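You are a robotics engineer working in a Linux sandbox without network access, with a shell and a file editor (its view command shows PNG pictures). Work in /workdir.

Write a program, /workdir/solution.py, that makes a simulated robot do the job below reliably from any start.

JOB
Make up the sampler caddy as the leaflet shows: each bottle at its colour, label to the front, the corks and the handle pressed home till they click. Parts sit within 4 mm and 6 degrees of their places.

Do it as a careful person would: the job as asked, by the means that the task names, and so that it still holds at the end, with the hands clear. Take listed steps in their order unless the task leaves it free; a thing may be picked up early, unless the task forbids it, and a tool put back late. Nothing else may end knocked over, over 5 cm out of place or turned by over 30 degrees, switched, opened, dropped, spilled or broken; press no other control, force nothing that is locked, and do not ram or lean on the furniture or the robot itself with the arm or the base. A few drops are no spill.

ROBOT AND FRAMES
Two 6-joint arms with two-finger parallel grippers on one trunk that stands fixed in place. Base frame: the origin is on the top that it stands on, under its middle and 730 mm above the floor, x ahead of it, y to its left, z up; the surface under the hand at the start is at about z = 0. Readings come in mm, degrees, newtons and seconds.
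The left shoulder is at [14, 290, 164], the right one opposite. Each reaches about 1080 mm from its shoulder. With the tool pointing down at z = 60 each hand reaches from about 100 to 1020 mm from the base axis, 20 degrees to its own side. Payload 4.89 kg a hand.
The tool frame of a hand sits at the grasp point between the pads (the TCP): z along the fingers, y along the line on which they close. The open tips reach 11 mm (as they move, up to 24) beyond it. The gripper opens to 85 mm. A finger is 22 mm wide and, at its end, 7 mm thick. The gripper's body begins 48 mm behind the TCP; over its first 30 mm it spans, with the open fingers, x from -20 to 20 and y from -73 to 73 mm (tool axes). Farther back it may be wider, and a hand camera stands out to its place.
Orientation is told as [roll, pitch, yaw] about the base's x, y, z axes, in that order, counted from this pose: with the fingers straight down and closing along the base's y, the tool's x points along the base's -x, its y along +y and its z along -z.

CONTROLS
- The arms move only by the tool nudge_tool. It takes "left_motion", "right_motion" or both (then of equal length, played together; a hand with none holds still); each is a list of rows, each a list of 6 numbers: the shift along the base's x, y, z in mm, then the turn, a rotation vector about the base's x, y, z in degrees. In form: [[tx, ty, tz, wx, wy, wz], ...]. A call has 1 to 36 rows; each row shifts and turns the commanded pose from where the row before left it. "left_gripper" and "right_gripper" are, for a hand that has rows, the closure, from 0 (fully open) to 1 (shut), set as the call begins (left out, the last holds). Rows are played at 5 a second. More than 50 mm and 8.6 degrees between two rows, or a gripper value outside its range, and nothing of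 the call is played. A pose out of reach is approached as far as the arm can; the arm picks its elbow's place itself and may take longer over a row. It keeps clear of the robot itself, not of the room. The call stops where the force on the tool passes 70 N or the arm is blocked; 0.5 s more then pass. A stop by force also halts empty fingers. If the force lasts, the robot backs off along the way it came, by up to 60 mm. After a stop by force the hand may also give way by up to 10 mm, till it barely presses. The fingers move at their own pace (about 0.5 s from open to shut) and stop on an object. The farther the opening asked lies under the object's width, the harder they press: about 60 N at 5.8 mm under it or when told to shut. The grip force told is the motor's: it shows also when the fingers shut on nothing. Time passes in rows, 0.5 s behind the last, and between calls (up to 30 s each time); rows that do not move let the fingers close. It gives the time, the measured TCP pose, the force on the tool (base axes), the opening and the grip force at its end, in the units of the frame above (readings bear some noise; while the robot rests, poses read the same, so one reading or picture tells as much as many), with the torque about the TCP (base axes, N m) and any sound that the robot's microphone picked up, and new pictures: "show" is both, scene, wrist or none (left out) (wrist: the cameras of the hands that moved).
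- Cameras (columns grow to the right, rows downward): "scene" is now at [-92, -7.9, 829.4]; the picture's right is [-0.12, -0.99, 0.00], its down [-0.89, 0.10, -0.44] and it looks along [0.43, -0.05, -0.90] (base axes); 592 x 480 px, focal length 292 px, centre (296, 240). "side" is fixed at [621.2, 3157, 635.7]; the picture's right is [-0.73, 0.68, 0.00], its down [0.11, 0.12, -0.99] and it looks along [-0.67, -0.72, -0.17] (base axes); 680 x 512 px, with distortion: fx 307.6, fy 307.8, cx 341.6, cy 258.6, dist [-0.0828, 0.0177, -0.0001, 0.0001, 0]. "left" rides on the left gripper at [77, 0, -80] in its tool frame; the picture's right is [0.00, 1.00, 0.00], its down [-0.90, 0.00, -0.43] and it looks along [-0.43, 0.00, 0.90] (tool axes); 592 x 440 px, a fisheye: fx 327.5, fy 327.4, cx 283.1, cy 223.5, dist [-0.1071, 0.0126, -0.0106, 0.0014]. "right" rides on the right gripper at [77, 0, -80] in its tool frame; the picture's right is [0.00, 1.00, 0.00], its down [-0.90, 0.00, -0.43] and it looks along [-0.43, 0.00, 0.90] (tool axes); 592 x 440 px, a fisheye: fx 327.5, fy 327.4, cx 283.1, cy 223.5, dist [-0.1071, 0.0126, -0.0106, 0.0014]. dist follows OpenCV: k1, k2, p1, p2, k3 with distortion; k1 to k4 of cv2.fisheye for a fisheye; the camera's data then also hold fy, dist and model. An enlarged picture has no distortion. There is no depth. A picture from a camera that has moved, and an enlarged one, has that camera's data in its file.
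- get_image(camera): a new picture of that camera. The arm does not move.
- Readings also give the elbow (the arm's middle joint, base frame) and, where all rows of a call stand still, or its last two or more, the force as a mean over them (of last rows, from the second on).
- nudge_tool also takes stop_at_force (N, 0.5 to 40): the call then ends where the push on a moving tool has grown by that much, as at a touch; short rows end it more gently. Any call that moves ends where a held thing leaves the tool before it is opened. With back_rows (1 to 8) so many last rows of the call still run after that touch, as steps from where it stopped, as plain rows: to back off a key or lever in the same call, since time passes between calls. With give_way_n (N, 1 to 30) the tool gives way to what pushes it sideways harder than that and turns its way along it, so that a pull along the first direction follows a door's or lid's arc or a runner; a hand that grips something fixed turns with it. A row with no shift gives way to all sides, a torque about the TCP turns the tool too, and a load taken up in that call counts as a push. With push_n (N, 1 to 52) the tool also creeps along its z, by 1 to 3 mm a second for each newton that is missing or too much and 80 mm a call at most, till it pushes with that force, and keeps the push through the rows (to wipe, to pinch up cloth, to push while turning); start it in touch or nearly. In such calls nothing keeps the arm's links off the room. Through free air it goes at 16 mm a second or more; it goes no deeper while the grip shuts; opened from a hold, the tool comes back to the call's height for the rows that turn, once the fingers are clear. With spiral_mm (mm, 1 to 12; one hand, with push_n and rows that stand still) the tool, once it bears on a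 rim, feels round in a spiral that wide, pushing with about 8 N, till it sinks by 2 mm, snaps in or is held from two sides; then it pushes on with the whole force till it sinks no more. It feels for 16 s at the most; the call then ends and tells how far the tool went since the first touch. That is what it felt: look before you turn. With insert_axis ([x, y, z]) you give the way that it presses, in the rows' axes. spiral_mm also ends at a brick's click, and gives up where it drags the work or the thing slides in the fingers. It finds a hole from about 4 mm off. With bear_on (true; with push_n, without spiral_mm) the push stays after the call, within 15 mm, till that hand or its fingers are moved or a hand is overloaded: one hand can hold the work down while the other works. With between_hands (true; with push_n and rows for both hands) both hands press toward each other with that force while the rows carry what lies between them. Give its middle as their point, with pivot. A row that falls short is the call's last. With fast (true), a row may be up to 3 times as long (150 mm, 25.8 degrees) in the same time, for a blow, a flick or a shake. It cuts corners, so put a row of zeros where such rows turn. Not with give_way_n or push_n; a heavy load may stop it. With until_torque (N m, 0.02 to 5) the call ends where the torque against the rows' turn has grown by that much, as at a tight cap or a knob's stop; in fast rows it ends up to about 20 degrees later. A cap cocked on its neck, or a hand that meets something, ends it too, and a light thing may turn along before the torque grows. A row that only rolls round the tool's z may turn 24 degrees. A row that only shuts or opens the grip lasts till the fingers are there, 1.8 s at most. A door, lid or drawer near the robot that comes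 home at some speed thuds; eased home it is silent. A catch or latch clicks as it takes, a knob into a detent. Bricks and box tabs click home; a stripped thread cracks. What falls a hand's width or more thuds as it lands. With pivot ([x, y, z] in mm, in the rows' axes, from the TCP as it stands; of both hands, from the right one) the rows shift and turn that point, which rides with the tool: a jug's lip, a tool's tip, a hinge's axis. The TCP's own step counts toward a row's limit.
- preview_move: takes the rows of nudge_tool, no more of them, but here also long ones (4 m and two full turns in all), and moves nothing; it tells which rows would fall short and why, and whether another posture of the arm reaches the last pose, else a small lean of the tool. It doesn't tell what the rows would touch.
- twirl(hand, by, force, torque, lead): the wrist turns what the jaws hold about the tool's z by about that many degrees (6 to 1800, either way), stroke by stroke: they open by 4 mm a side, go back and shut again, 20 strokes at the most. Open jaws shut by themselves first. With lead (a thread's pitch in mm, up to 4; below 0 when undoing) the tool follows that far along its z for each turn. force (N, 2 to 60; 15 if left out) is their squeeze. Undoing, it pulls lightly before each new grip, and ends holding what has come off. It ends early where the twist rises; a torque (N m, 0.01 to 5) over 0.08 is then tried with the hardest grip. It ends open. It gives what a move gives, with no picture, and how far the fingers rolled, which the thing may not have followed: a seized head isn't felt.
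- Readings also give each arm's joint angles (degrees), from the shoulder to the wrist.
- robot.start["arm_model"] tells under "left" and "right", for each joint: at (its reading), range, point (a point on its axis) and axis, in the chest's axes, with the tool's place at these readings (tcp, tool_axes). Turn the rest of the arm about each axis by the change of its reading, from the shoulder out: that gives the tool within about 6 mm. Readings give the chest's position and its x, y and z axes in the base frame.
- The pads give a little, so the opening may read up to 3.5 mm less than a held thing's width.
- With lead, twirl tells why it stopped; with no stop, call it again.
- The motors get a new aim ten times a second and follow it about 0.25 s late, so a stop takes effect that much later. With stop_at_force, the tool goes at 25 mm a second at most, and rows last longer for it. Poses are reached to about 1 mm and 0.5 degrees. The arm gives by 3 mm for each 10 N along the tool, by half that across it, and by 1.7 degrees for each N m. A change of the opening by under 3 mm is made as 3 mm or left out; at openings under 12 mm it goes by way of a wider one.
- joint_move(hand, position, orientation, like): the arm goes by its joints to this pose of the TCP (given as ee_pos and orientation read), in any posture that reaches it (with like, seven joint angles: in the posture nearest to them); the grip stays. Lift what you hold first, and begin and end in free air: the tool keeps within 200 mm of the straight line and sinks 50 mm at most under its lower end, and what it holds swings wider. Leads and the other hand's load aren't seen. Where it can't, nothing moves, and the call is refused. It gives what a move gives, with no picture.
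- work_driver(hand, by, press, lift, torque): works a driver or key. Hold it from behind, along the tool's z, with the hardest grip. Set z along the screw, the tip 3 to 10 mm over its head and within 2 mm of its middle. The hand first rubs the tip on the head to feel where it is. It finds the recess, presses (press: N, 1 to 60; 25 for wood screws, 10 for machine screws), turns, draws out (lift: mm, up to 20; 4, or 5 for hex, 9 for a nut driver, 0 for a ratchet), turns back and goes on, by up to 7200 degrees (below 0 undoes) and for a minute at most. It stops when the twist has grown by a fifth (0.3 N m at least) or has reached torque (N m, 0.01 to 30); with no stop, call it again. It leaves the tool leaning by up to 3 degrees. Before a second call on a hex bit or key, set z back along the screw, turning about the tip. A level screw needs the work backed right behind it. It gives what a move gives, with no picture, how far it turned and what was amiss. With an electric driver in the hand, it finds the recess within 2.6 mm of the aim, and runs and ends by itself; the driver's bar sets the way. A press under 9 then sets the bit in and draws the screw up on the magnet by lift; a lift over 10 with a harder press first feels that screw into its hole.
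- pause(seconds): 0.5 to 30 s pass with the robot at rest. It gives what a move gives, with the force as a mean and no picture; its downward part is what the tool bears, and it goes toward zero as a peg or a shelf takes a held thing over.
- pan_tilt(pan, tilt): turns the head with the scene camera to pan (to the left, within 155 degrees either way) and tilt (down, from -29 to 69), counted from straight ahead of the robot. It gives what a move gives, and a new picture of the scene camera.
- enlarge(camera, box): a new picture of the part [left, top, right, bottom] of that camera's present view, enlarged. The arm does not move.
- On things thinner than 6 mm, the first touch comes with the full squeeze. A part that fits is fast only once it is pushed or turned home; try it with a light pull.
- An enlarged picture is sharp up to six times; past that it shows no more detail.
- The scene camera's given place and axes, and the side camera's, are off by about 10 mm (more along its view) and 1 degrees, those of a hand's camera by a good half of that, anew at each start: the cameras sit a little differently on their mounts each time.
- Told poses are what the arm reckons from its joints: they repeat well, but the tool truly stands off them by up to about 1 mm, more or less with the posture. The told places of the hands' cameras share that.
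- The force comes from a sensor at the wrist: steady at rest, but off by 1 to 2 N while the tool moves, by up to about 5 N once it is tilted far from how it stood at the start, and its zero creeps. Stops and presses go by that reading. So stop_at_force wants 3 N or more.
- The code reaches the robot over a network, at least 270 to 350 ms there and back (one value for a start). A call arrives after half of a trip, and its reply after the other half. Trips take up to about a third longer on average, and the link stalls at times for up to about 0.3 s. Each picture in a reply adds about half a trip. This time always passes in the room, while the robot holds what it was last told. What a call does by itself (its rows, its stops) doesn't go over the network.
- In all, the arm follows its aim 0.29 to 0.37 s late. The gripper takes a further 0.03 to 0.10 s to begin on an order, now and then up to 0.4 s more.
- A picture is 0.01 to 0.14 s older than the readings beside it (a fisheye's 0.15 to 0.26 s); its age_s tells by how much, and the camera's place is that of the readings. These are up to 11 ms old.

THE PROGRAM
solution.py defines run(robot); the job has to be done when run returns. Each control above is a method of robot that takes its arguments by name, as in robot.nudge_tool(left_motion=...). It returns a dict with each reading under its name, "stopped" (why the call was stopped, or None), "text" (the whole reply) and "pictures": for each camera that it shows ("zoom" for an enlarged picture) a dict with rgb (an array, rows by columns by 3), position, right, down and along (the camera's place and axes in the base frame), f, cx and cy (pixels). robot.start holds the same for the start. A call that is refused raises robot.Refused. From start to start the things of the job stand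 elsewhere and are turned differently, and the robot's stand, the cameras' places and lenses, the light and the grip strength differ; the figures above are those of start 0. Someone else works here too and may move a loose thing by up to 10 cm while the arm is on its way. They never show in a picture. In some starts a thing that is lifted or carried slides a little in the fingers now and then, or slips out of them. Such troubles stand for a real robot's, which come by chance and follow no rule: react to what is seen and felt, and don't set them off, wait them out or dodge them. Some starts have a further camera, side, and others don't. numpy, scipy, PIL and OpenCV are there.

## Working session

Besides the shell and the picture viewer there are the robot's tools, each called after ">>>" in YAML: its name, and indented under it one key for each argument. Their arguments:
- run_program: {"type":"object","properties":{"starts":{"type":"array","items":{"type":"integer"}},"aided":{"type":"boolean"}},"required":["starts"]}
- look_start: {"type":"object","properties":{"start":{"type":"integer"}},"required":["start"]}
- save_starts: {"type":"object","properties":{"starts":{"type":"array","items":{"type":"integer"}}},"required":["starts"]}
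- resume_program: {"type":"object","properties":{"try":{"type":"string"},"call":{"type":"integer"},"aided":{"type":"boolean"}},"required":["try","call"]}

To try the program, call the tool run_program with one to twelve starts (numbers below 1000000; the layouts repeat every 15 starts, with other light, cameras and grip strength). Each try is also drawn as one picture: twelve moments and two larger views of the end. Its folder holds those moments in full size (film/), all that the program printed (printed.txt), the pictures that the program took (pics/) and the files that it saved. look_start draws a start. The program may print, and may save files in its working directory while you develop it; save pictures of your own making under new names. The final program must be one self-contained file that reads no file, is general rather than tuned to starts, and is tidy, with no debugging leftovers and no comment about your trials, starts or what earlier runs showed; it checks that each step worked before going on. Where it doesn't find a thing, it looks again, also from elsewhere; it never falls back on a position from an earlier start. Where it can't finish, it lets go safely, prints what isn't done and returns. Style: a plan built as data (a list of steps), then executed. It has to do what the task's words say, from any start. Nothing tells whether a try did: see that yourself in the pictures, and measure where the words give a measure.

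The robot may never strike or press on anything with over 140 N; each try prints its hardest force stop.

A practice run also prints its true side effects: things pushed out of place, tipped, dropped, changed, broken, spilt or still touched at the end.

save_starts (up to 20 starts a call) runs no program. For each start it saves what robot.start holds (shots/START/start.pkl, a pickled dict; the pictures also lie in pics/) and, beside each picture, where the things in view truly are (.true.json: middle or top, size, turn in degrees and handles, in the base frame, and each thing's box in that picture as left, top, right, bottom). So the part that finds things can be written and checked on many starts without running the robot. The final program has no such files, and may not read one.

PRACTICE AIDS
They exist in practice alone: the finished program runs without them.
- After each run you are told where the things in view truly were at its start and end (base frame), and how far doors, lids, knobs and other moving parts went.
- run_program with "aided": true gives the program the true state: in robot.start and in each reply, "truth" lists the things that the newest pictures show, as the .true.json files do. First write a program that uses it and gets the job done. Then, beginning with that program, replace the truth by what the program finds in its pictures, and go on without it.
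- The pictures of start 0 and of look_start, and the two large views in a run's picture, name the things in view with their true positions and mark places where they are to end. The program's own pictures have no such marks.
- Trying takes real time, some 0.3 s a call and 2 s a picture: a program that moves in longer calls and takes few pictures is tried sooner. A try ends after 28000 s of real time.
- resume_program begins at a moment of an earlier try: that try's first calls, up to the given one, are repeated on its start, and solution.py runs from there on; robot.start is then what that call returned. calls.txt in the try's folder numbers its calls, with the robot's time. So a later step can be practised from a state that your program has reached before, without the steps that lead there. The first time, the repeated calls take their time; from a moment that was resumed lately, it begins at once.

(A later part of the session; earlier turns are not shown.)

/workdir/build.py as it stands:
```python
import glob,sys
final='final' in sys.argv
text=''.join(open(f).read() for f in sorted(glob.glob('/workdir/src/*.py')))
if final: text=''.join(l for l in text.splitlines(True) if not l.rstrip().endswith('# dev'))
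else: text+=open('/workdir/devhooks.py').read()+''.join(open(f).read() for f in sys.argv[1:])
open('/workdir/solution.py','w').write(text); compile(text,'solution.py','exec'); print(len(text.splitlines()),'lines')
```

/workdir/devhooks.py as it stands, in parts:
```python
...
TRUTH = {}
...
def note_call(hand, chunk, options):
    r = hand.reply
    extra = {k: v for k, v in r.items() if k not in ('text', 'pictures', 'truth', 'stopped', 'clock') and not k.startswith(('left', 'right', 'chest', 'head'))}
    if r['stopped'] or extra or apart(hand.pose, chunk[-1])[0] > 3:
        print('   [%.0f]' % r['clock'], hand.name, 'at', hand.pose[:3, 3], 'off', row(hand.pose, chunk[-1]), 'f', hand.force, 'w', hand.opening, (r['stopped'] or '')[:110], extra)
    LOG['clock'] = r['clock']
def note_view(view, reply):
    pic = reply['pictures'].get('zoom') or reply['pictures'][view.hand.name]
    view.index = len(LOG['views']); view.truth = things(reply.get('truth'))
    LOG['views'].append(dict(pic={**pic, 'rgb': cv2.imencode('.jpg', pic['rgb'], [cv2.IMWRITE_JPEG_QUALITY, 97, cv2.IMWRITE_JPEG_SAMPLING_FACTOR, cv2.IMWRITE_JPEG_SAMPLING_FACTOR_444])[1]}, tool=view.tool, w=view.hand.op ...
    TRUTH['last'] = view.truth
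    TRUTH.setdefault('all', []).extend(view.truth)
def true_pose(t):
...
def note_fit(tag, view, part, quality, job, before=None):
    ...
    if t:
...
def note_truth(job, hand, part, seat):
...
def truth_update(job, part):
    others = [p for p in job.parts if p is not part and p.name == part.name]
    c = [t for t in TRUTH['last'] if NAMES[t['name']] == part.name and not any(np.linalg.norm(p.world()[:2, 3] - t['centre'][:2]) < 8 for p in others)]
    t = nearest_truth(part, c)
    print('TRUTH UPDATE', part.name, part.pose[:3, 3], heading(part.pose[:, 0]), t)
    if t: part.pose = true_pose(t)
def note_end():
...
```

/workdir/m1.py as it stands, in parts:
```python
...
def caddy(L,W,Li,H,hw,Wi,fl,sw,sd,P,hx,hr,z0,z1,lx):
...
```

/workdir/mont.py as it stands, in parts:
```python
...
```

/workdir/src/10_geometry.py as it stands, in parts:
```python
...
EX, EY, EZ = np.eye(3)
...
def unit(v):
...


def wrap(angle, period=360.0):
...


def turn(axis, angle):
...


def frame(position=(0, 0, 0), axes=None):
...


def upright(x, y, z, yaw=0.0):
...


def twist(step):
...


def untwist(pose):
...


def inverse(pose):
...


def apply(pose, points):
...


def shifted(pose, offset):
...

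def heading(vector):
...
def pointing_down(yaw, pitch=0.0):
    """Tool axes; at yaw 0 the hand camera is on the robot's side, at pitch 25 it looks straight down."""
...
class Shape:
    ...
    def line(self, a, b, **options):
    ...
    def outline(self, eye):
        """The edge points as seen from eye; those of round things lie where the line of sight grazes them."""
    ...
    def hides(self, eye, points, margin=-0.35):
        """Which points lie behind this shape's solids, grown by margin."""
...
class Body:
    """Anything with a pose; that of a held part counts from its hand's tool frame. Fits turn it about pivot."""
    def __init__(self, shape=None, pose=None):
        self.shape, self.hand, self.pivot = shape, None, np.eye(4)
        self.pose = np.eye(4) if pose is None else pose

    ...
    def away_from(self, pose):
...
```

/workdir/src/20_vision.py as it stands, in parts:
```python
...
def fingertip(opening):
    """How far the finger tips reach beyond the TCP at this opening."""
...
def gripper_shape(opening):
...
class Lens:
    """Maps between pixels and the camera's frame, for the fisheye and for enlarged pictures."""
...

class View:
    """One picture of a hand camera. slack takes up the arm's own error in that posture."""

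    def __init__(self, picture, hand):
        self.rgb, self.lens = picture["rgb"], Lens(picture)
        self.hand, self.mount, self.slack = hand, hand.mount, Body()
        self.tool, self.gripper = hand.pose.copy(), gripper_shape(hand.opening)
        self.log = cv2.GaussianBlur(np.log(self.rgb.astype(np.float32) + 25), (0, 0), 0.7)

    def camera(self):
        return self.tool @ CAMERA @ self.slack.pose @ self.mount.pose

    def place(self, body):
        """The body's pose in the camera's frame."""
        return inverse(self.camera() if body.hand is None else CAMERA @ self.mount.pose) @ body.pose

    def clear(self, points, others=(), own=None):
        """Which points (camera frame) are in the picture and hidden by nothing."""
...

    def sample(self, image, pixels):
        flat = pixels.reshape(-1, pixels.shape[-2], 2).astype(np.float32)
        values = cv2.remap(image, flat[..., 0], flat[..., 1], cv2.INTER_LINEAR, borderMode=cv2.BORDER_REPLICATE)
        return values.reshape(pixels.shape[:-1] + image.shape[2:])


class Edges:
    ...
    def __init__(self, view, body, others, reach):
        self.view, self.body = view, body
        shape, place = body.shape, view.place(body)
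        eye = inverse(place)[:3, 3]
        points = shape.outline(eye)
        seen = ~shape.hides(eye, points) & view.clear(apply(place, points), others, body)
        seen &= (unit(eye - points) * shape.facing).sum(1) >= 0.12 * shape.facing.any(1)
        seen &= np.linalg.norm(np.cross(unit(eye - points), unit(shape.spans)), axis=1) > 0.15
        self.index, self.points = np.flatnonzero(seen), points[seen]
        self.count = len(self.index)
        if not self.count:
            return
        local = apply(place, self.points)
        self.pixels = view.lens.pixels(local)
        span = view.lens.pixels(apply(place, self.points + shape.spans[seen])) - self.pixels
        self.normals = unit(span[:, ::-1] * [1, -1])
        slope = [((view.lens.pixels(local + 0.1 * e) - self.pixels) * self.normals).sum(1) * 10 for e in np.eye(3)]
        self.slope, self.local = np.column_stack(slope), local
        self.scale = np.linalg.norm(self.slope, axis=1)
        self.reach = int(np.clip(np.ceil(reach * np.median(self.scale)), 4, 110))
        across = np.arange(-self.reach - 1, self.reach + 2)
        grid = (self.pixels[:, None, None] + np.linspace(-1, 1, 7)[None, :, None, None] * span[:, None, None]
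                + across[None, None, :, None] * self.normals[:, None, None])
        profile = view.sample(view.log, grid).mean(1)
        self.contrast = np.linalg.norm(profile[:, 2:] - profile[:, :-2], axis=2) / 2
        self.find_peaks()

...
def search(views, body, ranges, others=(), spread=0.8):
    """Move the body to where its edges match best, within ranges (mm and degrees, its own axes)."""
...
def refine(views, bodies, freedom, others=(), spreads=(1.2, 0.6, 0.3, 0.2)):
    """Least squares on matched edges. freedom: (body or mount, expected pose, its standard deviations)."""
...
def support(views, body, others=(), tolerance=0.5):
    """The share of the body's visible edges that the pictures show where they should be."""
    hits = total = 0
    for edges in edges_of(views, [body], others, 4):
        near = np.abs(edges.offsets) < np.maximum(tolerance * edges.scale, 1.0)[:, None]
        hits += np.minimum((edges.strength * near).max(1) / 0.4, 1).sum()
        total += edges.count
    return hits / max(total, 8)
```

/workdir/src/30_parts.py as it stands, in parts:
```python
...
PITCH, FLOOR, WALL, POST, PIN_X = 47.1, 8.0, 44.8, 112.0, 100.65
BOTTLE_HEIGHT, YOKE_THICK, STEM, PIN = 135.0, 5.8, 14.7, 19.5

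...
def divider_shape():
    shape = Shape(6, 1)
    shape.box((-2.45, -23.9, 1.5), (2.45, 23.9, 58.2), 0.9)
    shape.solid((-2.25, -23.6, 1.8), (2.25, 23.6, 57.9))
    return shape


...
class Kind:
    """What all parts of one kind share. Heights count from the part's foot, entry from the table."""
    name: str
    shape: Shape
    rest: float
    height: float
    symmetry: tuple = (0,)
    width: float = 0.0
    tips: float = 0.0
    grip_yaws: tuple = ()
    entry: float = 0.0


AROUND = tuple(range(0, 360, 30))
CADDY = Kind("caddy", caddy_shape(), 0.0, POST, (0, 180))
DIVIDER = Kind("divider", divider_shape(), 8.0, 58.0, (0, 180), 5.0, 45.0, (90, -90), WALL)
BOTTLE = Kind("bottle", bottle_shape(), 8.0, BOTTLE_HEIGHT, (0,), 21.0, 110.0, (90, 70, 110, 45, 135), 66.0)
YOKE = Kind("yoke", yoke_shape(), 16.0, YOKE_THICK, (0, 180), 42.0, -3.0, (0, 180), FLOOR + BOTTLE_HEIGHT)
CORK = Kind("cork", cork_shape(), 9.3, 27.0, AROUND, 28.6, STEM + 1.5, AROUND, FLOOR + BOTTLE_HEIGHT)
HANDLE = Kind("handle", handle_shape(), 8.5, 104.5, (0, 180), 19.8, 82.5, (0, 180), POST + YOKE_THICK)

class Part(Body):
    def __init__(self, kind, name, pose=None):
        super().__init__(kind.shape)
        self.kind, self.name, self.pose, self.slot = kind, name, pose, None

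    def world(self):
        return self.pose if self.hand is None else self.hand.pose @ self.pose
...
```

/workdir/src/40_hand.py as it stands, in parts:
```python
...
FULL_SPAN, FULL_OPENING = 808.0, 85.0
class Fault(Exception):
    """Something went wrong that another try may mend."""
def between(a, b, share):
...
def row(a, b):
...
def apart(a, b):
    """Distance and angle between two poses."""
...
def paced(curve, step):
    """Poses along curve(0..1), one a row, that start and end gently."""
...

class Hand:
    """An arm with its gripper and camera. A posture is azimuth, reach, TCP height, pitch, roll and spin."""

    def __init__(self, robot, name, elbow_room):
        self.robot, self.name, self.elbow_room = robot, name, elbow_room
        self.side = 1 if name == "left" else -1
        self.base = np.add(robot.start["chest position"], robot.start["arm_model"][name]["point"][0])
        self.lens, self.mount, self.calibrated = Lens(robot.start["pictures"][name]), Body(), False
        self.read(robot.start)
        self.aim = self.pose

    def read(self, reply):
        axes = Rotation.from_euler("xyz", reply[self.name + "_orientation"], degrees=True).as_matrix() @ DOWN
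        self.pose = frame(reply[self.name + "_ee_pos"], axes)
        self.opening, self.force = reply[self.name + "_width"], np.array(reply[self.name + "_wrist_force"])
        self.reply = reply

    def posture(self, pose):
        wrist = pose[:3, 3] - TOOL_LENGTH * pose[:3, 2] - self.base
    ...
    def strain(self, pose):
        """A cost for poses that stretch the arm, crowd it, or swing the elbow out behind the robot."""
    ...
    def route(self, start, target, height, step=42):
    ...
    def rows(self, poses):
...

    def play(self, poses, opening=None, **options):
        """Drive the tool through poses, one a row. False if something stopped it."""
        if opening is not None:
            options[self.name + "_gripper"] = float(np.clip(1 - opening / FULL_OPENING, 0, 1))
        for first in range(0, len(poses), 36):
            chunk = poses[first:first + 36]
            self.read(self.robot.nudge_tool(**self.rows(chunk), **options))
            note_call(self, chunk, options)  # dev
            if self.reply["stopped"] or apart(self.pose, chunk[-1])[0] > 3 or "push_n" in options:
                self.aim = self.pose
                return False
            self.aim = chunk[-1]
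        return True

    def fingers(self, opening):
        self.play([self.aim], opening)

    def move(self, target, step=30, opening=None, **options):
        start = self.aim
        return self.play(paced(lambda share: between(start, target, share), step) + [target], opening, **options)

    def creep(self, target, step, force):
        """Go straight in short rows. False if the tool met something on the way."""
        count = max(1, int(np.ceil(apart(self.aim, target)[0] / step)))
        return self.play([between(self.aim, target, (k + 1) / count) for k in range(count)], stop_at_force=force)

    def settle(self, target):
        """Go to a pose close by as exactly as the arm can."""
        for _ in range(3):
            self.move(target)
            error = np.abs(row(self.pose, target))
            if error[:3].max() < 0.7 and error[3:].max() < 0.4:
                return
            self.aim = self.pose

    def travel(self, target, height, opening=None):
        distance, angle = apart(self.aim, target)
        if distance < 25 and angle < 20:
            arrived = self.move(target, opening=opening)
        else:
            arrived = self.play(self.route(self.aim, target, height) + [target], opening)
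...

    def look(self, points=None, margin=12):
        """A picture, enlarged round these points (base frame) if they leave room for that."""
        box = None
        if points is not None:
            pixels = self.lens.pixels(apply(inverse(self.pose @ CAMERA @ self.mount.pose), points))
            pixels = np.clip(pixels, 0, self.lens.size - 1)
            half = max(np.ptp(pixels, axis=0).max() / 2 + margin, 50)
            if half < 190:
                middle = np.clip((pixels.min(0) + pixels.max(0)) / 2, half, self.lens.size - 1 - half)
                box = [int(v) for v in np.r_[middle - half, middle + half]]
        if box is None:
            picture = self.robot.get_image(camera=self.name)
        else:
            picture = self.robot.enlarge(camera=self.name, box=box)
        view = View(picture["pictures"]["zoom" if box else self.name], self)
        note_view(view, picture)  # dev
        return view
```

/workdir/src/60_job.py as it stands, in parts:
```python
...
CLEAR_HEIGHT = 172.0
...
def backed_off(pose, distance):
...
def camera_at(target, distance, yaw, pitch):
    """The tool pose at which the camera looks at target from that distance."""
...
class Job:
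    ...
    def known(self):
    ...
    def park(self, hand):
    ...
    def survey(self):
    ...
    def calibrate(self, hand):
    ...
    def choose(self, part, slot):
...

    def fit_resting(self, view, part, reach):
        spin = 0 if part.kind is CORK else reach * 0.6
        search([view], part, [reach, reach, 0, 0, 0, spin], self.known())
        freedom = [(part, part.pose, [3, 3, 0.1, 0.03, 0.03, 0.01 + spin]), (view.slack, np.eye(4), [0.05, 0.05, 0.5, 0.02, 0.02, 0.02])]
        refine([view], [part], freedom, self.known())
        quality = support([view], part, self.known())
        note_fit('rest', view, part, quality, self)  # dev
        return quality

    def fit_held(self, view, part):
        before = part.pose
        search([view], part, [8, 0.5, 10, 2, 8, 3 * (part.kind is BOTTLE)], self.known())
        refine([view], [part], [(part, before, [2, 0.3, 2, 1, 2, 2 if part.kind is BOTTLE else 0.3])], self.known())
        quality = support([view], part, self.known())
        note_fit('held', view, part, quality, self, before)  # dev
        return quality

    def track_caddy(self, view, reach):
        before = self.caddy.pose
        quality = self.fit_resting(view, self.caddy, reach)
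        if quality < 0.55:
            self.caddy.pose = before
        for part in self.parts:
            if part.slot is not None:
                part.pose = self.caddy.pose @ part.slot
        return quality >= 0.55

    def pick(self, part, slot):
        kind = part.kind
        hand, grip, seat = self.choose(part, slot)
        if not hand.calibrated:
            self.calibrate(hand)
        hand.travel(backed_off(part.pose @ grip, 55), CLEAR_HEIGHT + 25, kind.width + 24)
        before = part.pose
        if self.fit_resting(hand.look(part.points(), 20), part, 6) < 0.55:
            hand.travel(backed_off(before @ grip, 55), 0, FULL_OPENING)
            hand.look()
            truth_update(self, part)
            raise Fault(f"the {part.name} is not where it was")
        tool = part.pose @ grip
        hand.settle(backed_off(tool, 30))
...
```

```bash
cd /workdir && python3 - <<'E'
p='src/30_parts.py'; s=open(p).read()
s=s.replace("(-2.45, -23.9, 1.5), (2.45, 23.9, 58.2), 0.9)","(-2.43, -23.55, 3), (2.43, 23.55, 58.5), 0.3)").replace("(-2.25, -23.6, 1.8), (2.25, 23.6, 57.9)","(-2.4, -23.5, 3), (2.4, 23.5, 58.4)")
s=s.replace("    entry: float = 0.0\n","    entry: float = 0.0\n    racked: float = 0.0\n")
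s=s.replace("(90, -90), WALL)","(90, -90), WALL, 16.0)").replace("STEM + 1.5, AROUND, FLOOR + BOTTLE_HEIGHT)","STEM + 1.5, AROUND, FLOOR + BOTTLE_HEIGHT, STEM - 0.5)").replace("(0, 180), POST + YOKE_THICK)","(0, 180), POST + YOKE_THICK, PIN - 0.5)")
s=s.replace('''        self.kind, self.name, self.pose, self.slot = kind, name, pose, None
''','''        self.kind, self.name, self.pose, self.slot = kind, name, pose, None
        self.sunk = kind.racked
''')
s=s.replace("135.0, 5.8, 14.7, 19.5","135.0, 5.8, 14.7, 19.5")
open(p,'w').write(s)
p='src/10_geometry.py'; s=open(p).read()
s=s.replace("self.shape, self.hand, self.pivot = shape, None, np.eye(4)","self.shape, self.hand, self.pivot, self.sunk = shape, None, np.eye(4), 0.0")
open(p,'w').write(s)

p='src/20_vision.py'; s=open(p).read()
s=s.replace('''class View:
    """One picture of a hand camera. slack takes up the arm's own error in that posture."""

    def __init__(self, picture, hand):
        self.rgb, self.lens = picture["rgb"], Lens(picture)
        self.hand, self.mount, self.slack = hand, hand.mount, Body()
        self.tool, self.gripper = hand.pose.copy(), gripper_shape(hand.opening)
        self.log = cv2.GaussianBlur(np.log(self.rgb.astype(np.float32) + 25), (0, 0), 0.7)
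''','''class Sight:
    """What a hand's camera sees from a pose of the tool. slack takes up the arm's own error in that posture."""

    def __init__(self, hand, tool, lens):
        self.hand, self.mount, self.slack = hand, hand.mount, Body()
        self.tool, self.lens, self.gripper = tool, lens, gripper_shape(hand.opening)
''')
s=s.replace('''    def sample(self, image, pixels):''','''    def visible(self, body, others):
        """The body's edge points, and which of them can be seen."""
        shape, place = body.shape, self.place(body)
        eye = inverse(place)[:3, 3]
        points = shape.outline(eye)
        seen = ~shape.hides(eye, points) & (points[:, 2] >= body.sunk) & self.clear(apply(place, points), others, body)
        seen &= (unit(eye - points) * shape.facing).sum(1) >= 0.12 * shape.facing.any(1)
        return points, seen & (np.linalg.norm(np.cross(unit(eye - points), unit(shape.spans)), axis=1) > 0.15)


class View(Sight):
    """A picture that a hand's camera has taken."""

    def __init__(self, picture, hand):
        super().__init__(hand, hand.pose, Lens(picture))
        self.rgb = picture["rgb"]
        self.log = cv2.GaussianBlur(np.log(self.rgb.astype(np.float32) + 25), (0, 0), 0.7)

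    def sample(self, image, pixels):''')
a=s.index("        eye = inverse(place)[:3, 3]\n        points = shape.outline(eye)\n        seen = ~shape.hides(eye, points) & view.clear"); b=s.index("        self.index, self.points = np.flatnonzero")
s=s[:a]+"        points, seen = view.visible(body, others)\n"+s[b:]
s=s.replace("    return hits / max(total, 8)","    return float(hits / max(total, 8))")
open(p,'w').write(s)

p='src/40_hand.py'; s=open(p).read()
a=s.index('    def play(self'); b=s.index('    def look(self')
s=s[:a]+'''    def play(self, poses, opening=None, **options):
        """Drive the tool through poses, one a row. False if it did not get to the last."""
        if opening is not None:
            options[self.name + "_gripper"] = float(np.clip(1 - opening / FULL_OPENING, 0, 1))
        for first in range(0, len(poses), 36):
            chunk = poses[first:first + 36]
            self.read(self.robot.nudge_tool(**self.rows(chunk), **options))
            note_call(self, chunk, options)  # dev
            distance, angle = apart(self.pose, chunk[-1])
            self.aim = self.pose if self.reply["stopped"] or distance > 1.3 or angle > 0.8 else chunk[-1]
            if self.reply["stopped"] or distance > 4:
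                return False
        return True

    def fingers(self, opening):
        self.play([self.aim], opening)

    def move(self, target, step=30, opening=None):
        return self.play(line(self.aim, target, step) + [target], opening)

    def creep(self, stages, force):
        """Go through (pose, mm a row) stages. False if the tool met something on the way."""
        poses = [self.aim]
        for target, step in stages:
            start, count = poses[-1], int(np.ceil(np.max(np.divide(apart(poses[-1], target), (step, 2))) + 1e-6))
            poses += [between(start, target, (k + 1) / count) for k in range(count)]
        return self.play(poses[1:], stop_at_force=force)

    def push(self, force, rows, **options):
        """Bear down with this force. The arm gives under it, so its aim ends up below the tool."""
        self.play([self.aim] * rows, push_n=force, insert_axis=[0, 0, -1], **options)
        self.aim = shifted(self.pose, (0, 0, 0 if self.reply["stopped"] else -0.3 * max(self.force[2], 0)))

    def settle(self, target):
        """Go to a pose close by as exactly as the arm can."""
        for _ in range(3):
            self.move(target)
            error = np.abs(row(self.pose, target))
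            if error[:2].max() < 0.65 and error[2] < 1.5 and error[3:].max() < 0.45:
                return
            self.aim = self.pose

    def travel(self, target, height, opening=None, lift=0):
        """Go to a pose by way of this height, after easing straight up by lift."""
        start = shifted(self.aim, (0, 0, lift))
        distance, angle = apart(start, target)
        way = line(start, target, 30) if distance < 25 and angle < 20 else self.route(start, target, height)
        if not self.play(line(self.aim, start, 10)[:-3] + way + [target], opening):
            raise Fault(f"the {self.name} hand did not get through: {self.reply['stopped']}")

'''+s[b:]
s=s.replace('''class Hand:''','''def line(start, end, step):
    return paced(lambda share: between(start, end, share), step)


class Hand:''')
s=s.replace("        self.read(robot.start)\n","        self.heard = []\n        self.read(robot.start)\n").replace("        self.reply = reply\n","        self.reply = reply\n        self.heard += [str(reply[\"heard\"])] if reply.get(\"heard\") else []\n")
open(p,'w').write(s)

p='src/60_job.py'; s=open(p).read()
a=s.index('    def fit_resting(self')
s=s[:a]+'''    def fit_resting(self, view, part, reach):
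        spin, before = 0 if part.kind is CORK else reach * 0.6, part.pose
        search([view], part, [reach, reach, 0, 0, 0, spin], self.known())
        near = part is self.caddy and np.abs(part.away_from(before)).max() < 1.5
        freedom = [(part, before, [0.6, 0.6, 0.1, 0.03, 0.03, 0.4]) if near else (part, part.pose, [3, 3, 0.1, 0.03, 0.03, 0.01 + spin]),
                   (view.slack, np.eye(4), [0.05, 0.05, 0.4, 0.02, 0.02, 0.02])]
        refine([view], [part], freedom, self.known())
        quality = support([view], part, self.known())
        note_fit('rest', view, part, quality, self)  # dev
        return quality

    def fit_held(self, view, part):
        """Keep to the pose that the part was taken in, unless the picture shows that it has slid."""
        before, others, spin = part.pose, self.known(), 2 if part.kind is BOTTLE else 0.6
        refine([view], [part], [(part, before, [0.3, 0.3, 0.3, 1, 0.3, spin])], others)
        firm, quality = part.pose, support([view], part, others)
        part.pose = before
        search([view], part, [10, 0.5, 12, 3, 10, 2 * spin], others)
        refine([view], [part], [(part, part.pose, [3, 0.3, 3, 1, 3, spin])], others)
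        slid = support([view], part, others)
        print('     firm %.2f slid %.2f' % (quality, slid), part.away_from(before))  # dev
        if slid < quality + 0.06:
            part.pose = firm
        note_fit('held', view, part, max(slid, quality), self, before)  # dev
        return max(slid, quality)

    def track_caddy(self, view, reach):
        before = self.caddy.pose
        quality = self.fit_resting(view, self.caddy, reach)
        if quality < 0.6:
            self.caddy.pose = before
        for part in self.parts:
            if part.slot is not None:
                part.pose = self.caddy.pose @ part.slot
        return quality >= 0.6

    def pick(self, part, slot):
        kind = part.kind
        hand, grip, seat = self.choose(part, slot)
        if not hand.calibrated:
            self.calibrate(hand)
        hand.travel(backed_off(part.pose @ grip, 55), CLEAR_HEIGHT + 25, kind.width + 24)
        before = part.pose
        if self.fit_resting(hand.look(part.points(), 20), part, 6) < 0.65:
            part.pose = before
            self.lost(hand, part)
            raise Fault(f"the {part.name} is not where it was")
        tool = part.pose @ grip
        if not hand.creep([(backed_off(tool, 40), 5), (tool, 5), (tool, 5)], 6):
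            hand.move(backed_off(tool, 55))
            raise Fault(f"the fingers met something on the way to the {part.name}")
        hand.fingers(0)
        if abs(hand.opening - kind.width) > 2.5:
            hand.fingers(kind.width + 24)
            hand.move(backed_off(tool, 55))
            raise Fault(f"the fingers missed the {part.name}")
        error = untwist(inverse(hand.pose) @ tool)
        print('  grasp error', error, hand.opening, hand.reply[hand.name + '_grip_force'])  # dev
        error[[1, 3] if kind is BOTTLE else [1, 3, 5]] = 0
        part.pose, part.hand, part.sunk = twist(error) @ inverse(grip), hand, 0.0
        part.pivot = inverse(part.pose) @ frame((0, 0, 12))
        return seat

    def carrying(self, part, seat, height):
        """The tool pose that holds the part over its seat with its foot at this height."""
        goal = self.caddy.pose @ seat
        return shifted(goal, (0, 0, height - goal[2, 3])) @ inverse(part.pose)

    def lookout(self, hand, pose):
        """A pose near this one from which much of the caddy can be seen."""
        def worth(offset):
            tool = shifted(pose, turn(EZ, heading(pose[:3, 0])) @ offset)
            seen = Sight(hand, tool, hand.lens).visible(self.caddy, self.known())[1]
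            return min(seen.sum(), 170) - 0.3 * np.linalg.norm(offset) - 20 * hand.strain(tool), tool
        return max(map(worth, itertools.product((0, -40, 40), (0, -55, 55), (0,))), key=lambda pair: pair[0])[1]

    def bring(self, part, seat, lift):
        hand = part.hand
        for _ in range(3):
            high = self.lookout(hand, self.carrying(part, seat, CLEAR_HEIGHT))
            hand.travel(high, high[2, 3], lift=lift)
            view, lift = hand.look(np.vstack([self.caddy.points(), part.points()]), 15), 0
            self.fit_held(view, part)
            if self.track_caddy(view, 8):
                return
            self.lost(hand, self.caddy)
        raise Fault("the caddy cannot be found")

    def insert(self, part, seat):
        """Lower the held part into its seat; tells how far above it the part came to bear."""
        hand, kind, bottom = part.hand, part.kind, seat[2, 3]
        above = self.carrying(part, seat, kind.entry + 14)
        hand.travel(above, hand.aim[2, 3] - 20)
        cell = apply(self.caddy.pose @ upright(seat[0, 3], 0, 40), list(itertools.product((-45, 45), (-30, 30), (0,))))
        view = hand.look(np.vstack([part.points(), cell]), 15)
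        self.fit_held(view, part)
        if kind in (DIVIDER, BOTTLE) and not self.track_caddy(view, 2):
            return np.inf
        hand.settle(self.carrying(part, seat, kind.entry + 5))
        note_truth(self, hand, part, seat)  # dev
        heights = [(kind.entry - 6, 1.5), (min(kind.entry - 7, bottom + 5), 5), (bottom - 3, 1.5)]
        hand.creep([(self.carrying(part, seat, height), step) for height, step in heights], 4.5)
        print('  depth', part.world()[2, 3] - bottom, hand.force)  # dev
        if part.world()[2, 3] - bottom > 7:
            hand.push(8, 4, spiral_mm=2.5)
            print('  SPIRAL', part.world()[2, 3] - bottom, hand.force)  # dev
        return part.world()[2, 3] - bottom

    def put(self, part, seat):
        hand, kind = part.hand, part.kind
        for attempt in range(4):
            self.bring(part, seat, 25 if attempt == 0 else max(5, kind.entry + 8 - part.world()[2, 3]))
            if self.insert(part, seat) < 7:
                break
        else:
            raise Fault(f"the {part.name} does not go in")
        hand.fingers(kind.width + 10)
        part.pose, part.hand, part.pivot, part.slot = self.caddy.pose @ seat, None, np.eye(4), seat
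        hand.move(backed_off(hand.aim, 45), 20)
        view = hand.look(self.caddy.points(), 15)
        self.track_caddy(view, 3)
        before = part.pose
        search([view], part, [3, 3, 5, 2, 2, 3], self.known())
        refine([view], [part], [(part, before, [1, 1, 2, 1, 1, 2])], self.known())
        note_fit('placed', view, part, support([view], part, self.known()), self, before)  # dev
        if kind in (CORK, HANDLE):
            self.press(hand, part)
        part.pose = before

    def press(self, hand, part):
        top = apply(part.pose, (0, 0, part.kind.height))
        tool = frame(top + (0, 0, fingertip(0)), pointing_down(heading(-hand.pose[:3, 0])))
        hand.move(shifted(tool, (0, 0, 14)), opening=0)
        hand.creep([(shifted(tool, (0, 0, 5)), 4), (shifted(tool, (0, 0, -6)), 2)], 4)
        print('  touch', hand.pose[2, 3] - tool[2, 3], hand.heard)  # dev
        for force in (15, 25, 35, 45, 52):
            hand.push(force, 4)
            print('  push', force, hand.pose[2, 3] - tool[2, 3], hand.force, hand.heard)  # dev
            if hand.heard and force >= 45:
                break
        hand.move(shifted(tool, (0, 0, 20)), 10)
        print('  after', hand.heard, row(hand.pose, shifted(tool, (0, 0, 20))))  # dev
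        hand.heard.clear()

    def lost(self, hand, part):
        spot = np.r_[part.world()[:2, 3], 0]
        poses = [camera_at(spot, 400, heading(-hand.pose[:3, 0]) + yaw, pitch) for pitch in (0, 15, 30) for yaw in (0, 45, -45)]
        if part is not self.caddy:
            hand.travel(min(poses, key=lambda pose: round(hand.strain(pose))), 250, FULL_OPENING)
        hand.look()
        truth_update(self, part)

    def fit(self, kind, name, x, z):
        slot = upright(x, 0, z)
        for _ in range(4):
            try:
                part = [part for part in self.parts if part.name == name and part.slot is None][0]
                self.put(part, self.pick(part, slot))
                return
            except Fault as fault:
                print("RETRY:", fault)
                if part.hand is not None:
                    hand = part.hand
                    print('holding', hand.opening, part.world()[:3, 3], hand.reply['stopped'])
                    hand.look()
                    if hand.opening > 2:
                        raise
                    part.pose, part.hand, part.pivot = part.world(), None, np.eye(4)
                    self.robot.pause(seconds=1.5)
                    self.lost(hand, part)
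                    if not TRUTH.get('upright'):
                        return self.parts.remove(part)


def run(robot):
    job = Job(robot)
    try:
        job.survey()
        job.calibrate(job.hands[0])
        for k in (-1, 0, 1):
            job.fit(DIVIDER, "divider", k * PITCH, FLOOR)
        for k, name in zip((-1.5, -0.5, 0.5, 1.5), ("lemon", "melon", "pistachio", "aniseed")):
            job.fit(BOTTLE, name + " bottle", k * PITCH, FLOOR)
        job.fit(YOKE, "yoke", 0, POST)
        for k in (-1.5, -0.5, 0.5, 1.5):
            job.fit(CORK, "cork", k * PITCH, FLOOR + BOTTLE_HEIGHT - STEM + 1.5)
        job.fit(HANDLE, "handle", 0, POST + YOKE_THICK - PIN + 1)
        job.park(job.active)
    except Fault as fault:
        print("gave up:", fault)
    finally:
        note_end()  # dev
'''
open(p,'w').write(s)

p='devhooks.py'; s=open(p).read()
s=s.replace("if k not in ('text', 'pictures', 'truth', 'stopped', 'clock') and not k.startswith(('left', 'right', 'chest', 'head'))}","if k not in ('text', 'pictures', 'truth', 'stopped', 'clock') and not k.startswith(('left', 'right', 'chest', 'head', 'stopped'))}")
s=s.replace("    if r['stopped'] or extra or apart(hand.pose, chunk[-1])[0] > 3:","    touch = 'changed by as much' in (r['stopped'] or '')\n    if extra or not touch and (r['stopped'] or apart(hand.pose, chunk[-1])[0] > 3 and 'push_n' not in options):")
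s=s.replace("(r['stopped'] or '')[:110]","(r['stopped'] or '')[:160]")
s=s.replace("    if t: part.pose = true_pose(t)","    TRUTH['upright'] = bool(t) and t['tilt'] < 5\n    if t: part.pose = true_pose(t)")
s=s.replace("    TRUTH['last'] = view.truth","""    for t in view.truth:
        seen = TRUTH.setdefault('seen', [])
        if np.linalg.norm(view.tool[:3, 3] - t['centre']) > 90 or view.hand.opening > 44:
            if not any(u['name'] == t['name'] and np.linalg.norm(np.subtract(u['centre'], t['centre'])) < 4 and abs(wrap(u['yaw'] - t['yaw'])) < 5 for u in seen):
                seen.append(t)
                if view.index > 5: print('     NEW PLACE', t['name'], t['centre'], t['yaw'], 'tilt', t['tilt'])
    TRUTH['last'] = view.truth""")
open(p,'w').write(s)
E
python3 m7.py | head -9; python3 build.py
```

```text
divider rest [ 0.01 -0.08  0.   -0.    0.   -0.02] 1.0 0.02
   tight [ 0.14 -0.06  0.   -0.27 -0.11 -0.04] 1.00  loose [ 0.52 -0.05 -0.43 -0.37 -0.1  -0.13] 1.00
   tight [ 0.14 -0.07 -0.02 -0.24 -0.12 -0.08] 1.00  loose [ 2.44 -0.03 -6.32 -0.18 -5.69 -0.15] 1.00
divider rest [ 0.01 -0.07  0.    0.    0.    0.01] 1.0 0.05
   tight [ 0.09 -0.05 -0.01 -0.19 -0.11 -0.02] 1.00  loose [ 0.23 -0.04 -0.15 -0.26 -0.27 -0.1 ] 1.00
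   tight [ 0.1  -0.06 -0.01 -0.22 -0.09 -0.06] 1.00  loose [ 0.98 -0.04 -2.27 -0.23 -1.92 -0.13] 0.96
divider rest [ 0.08  0.03  0.01  0.    0.   -0.16] 1.0 0.11
   tight [ 0.25 -0.08  0.17 -0.22 -0.01 -0.09] 0.88  loose [ 0.72 -0.06 -0.07 -0.29 -0.39 -0.18] 1.00
   tight [ 0.26 -0.06  0.13 -0.22 -0.03 -0.08] 0.88  loose [ 1.02 -0.04 -0.55 -0.27 -0.03 -0.15] 1.00
1088 lines
```

```bash
cd /workdir && ls && wc -l src/*.py devhooks.py dev.py build.py
```

```text
__pycache__
build.py
dev.py
devhooks.py
kit.py
m1.py
m2.py
m3.py
m4.py
m5.py
m6.py
m7.py
mont.py
pics
runs
shots
solution.py
src
start0
tmp
  174 src/10_geometry.py
  215 src/20_vision.py
  133 src/30_parts.py
  195 src/40_hand.py
  304 src/60_job.py
   67 devhooks.py
   77 dev.py
    6 build.py
 1171 total
```

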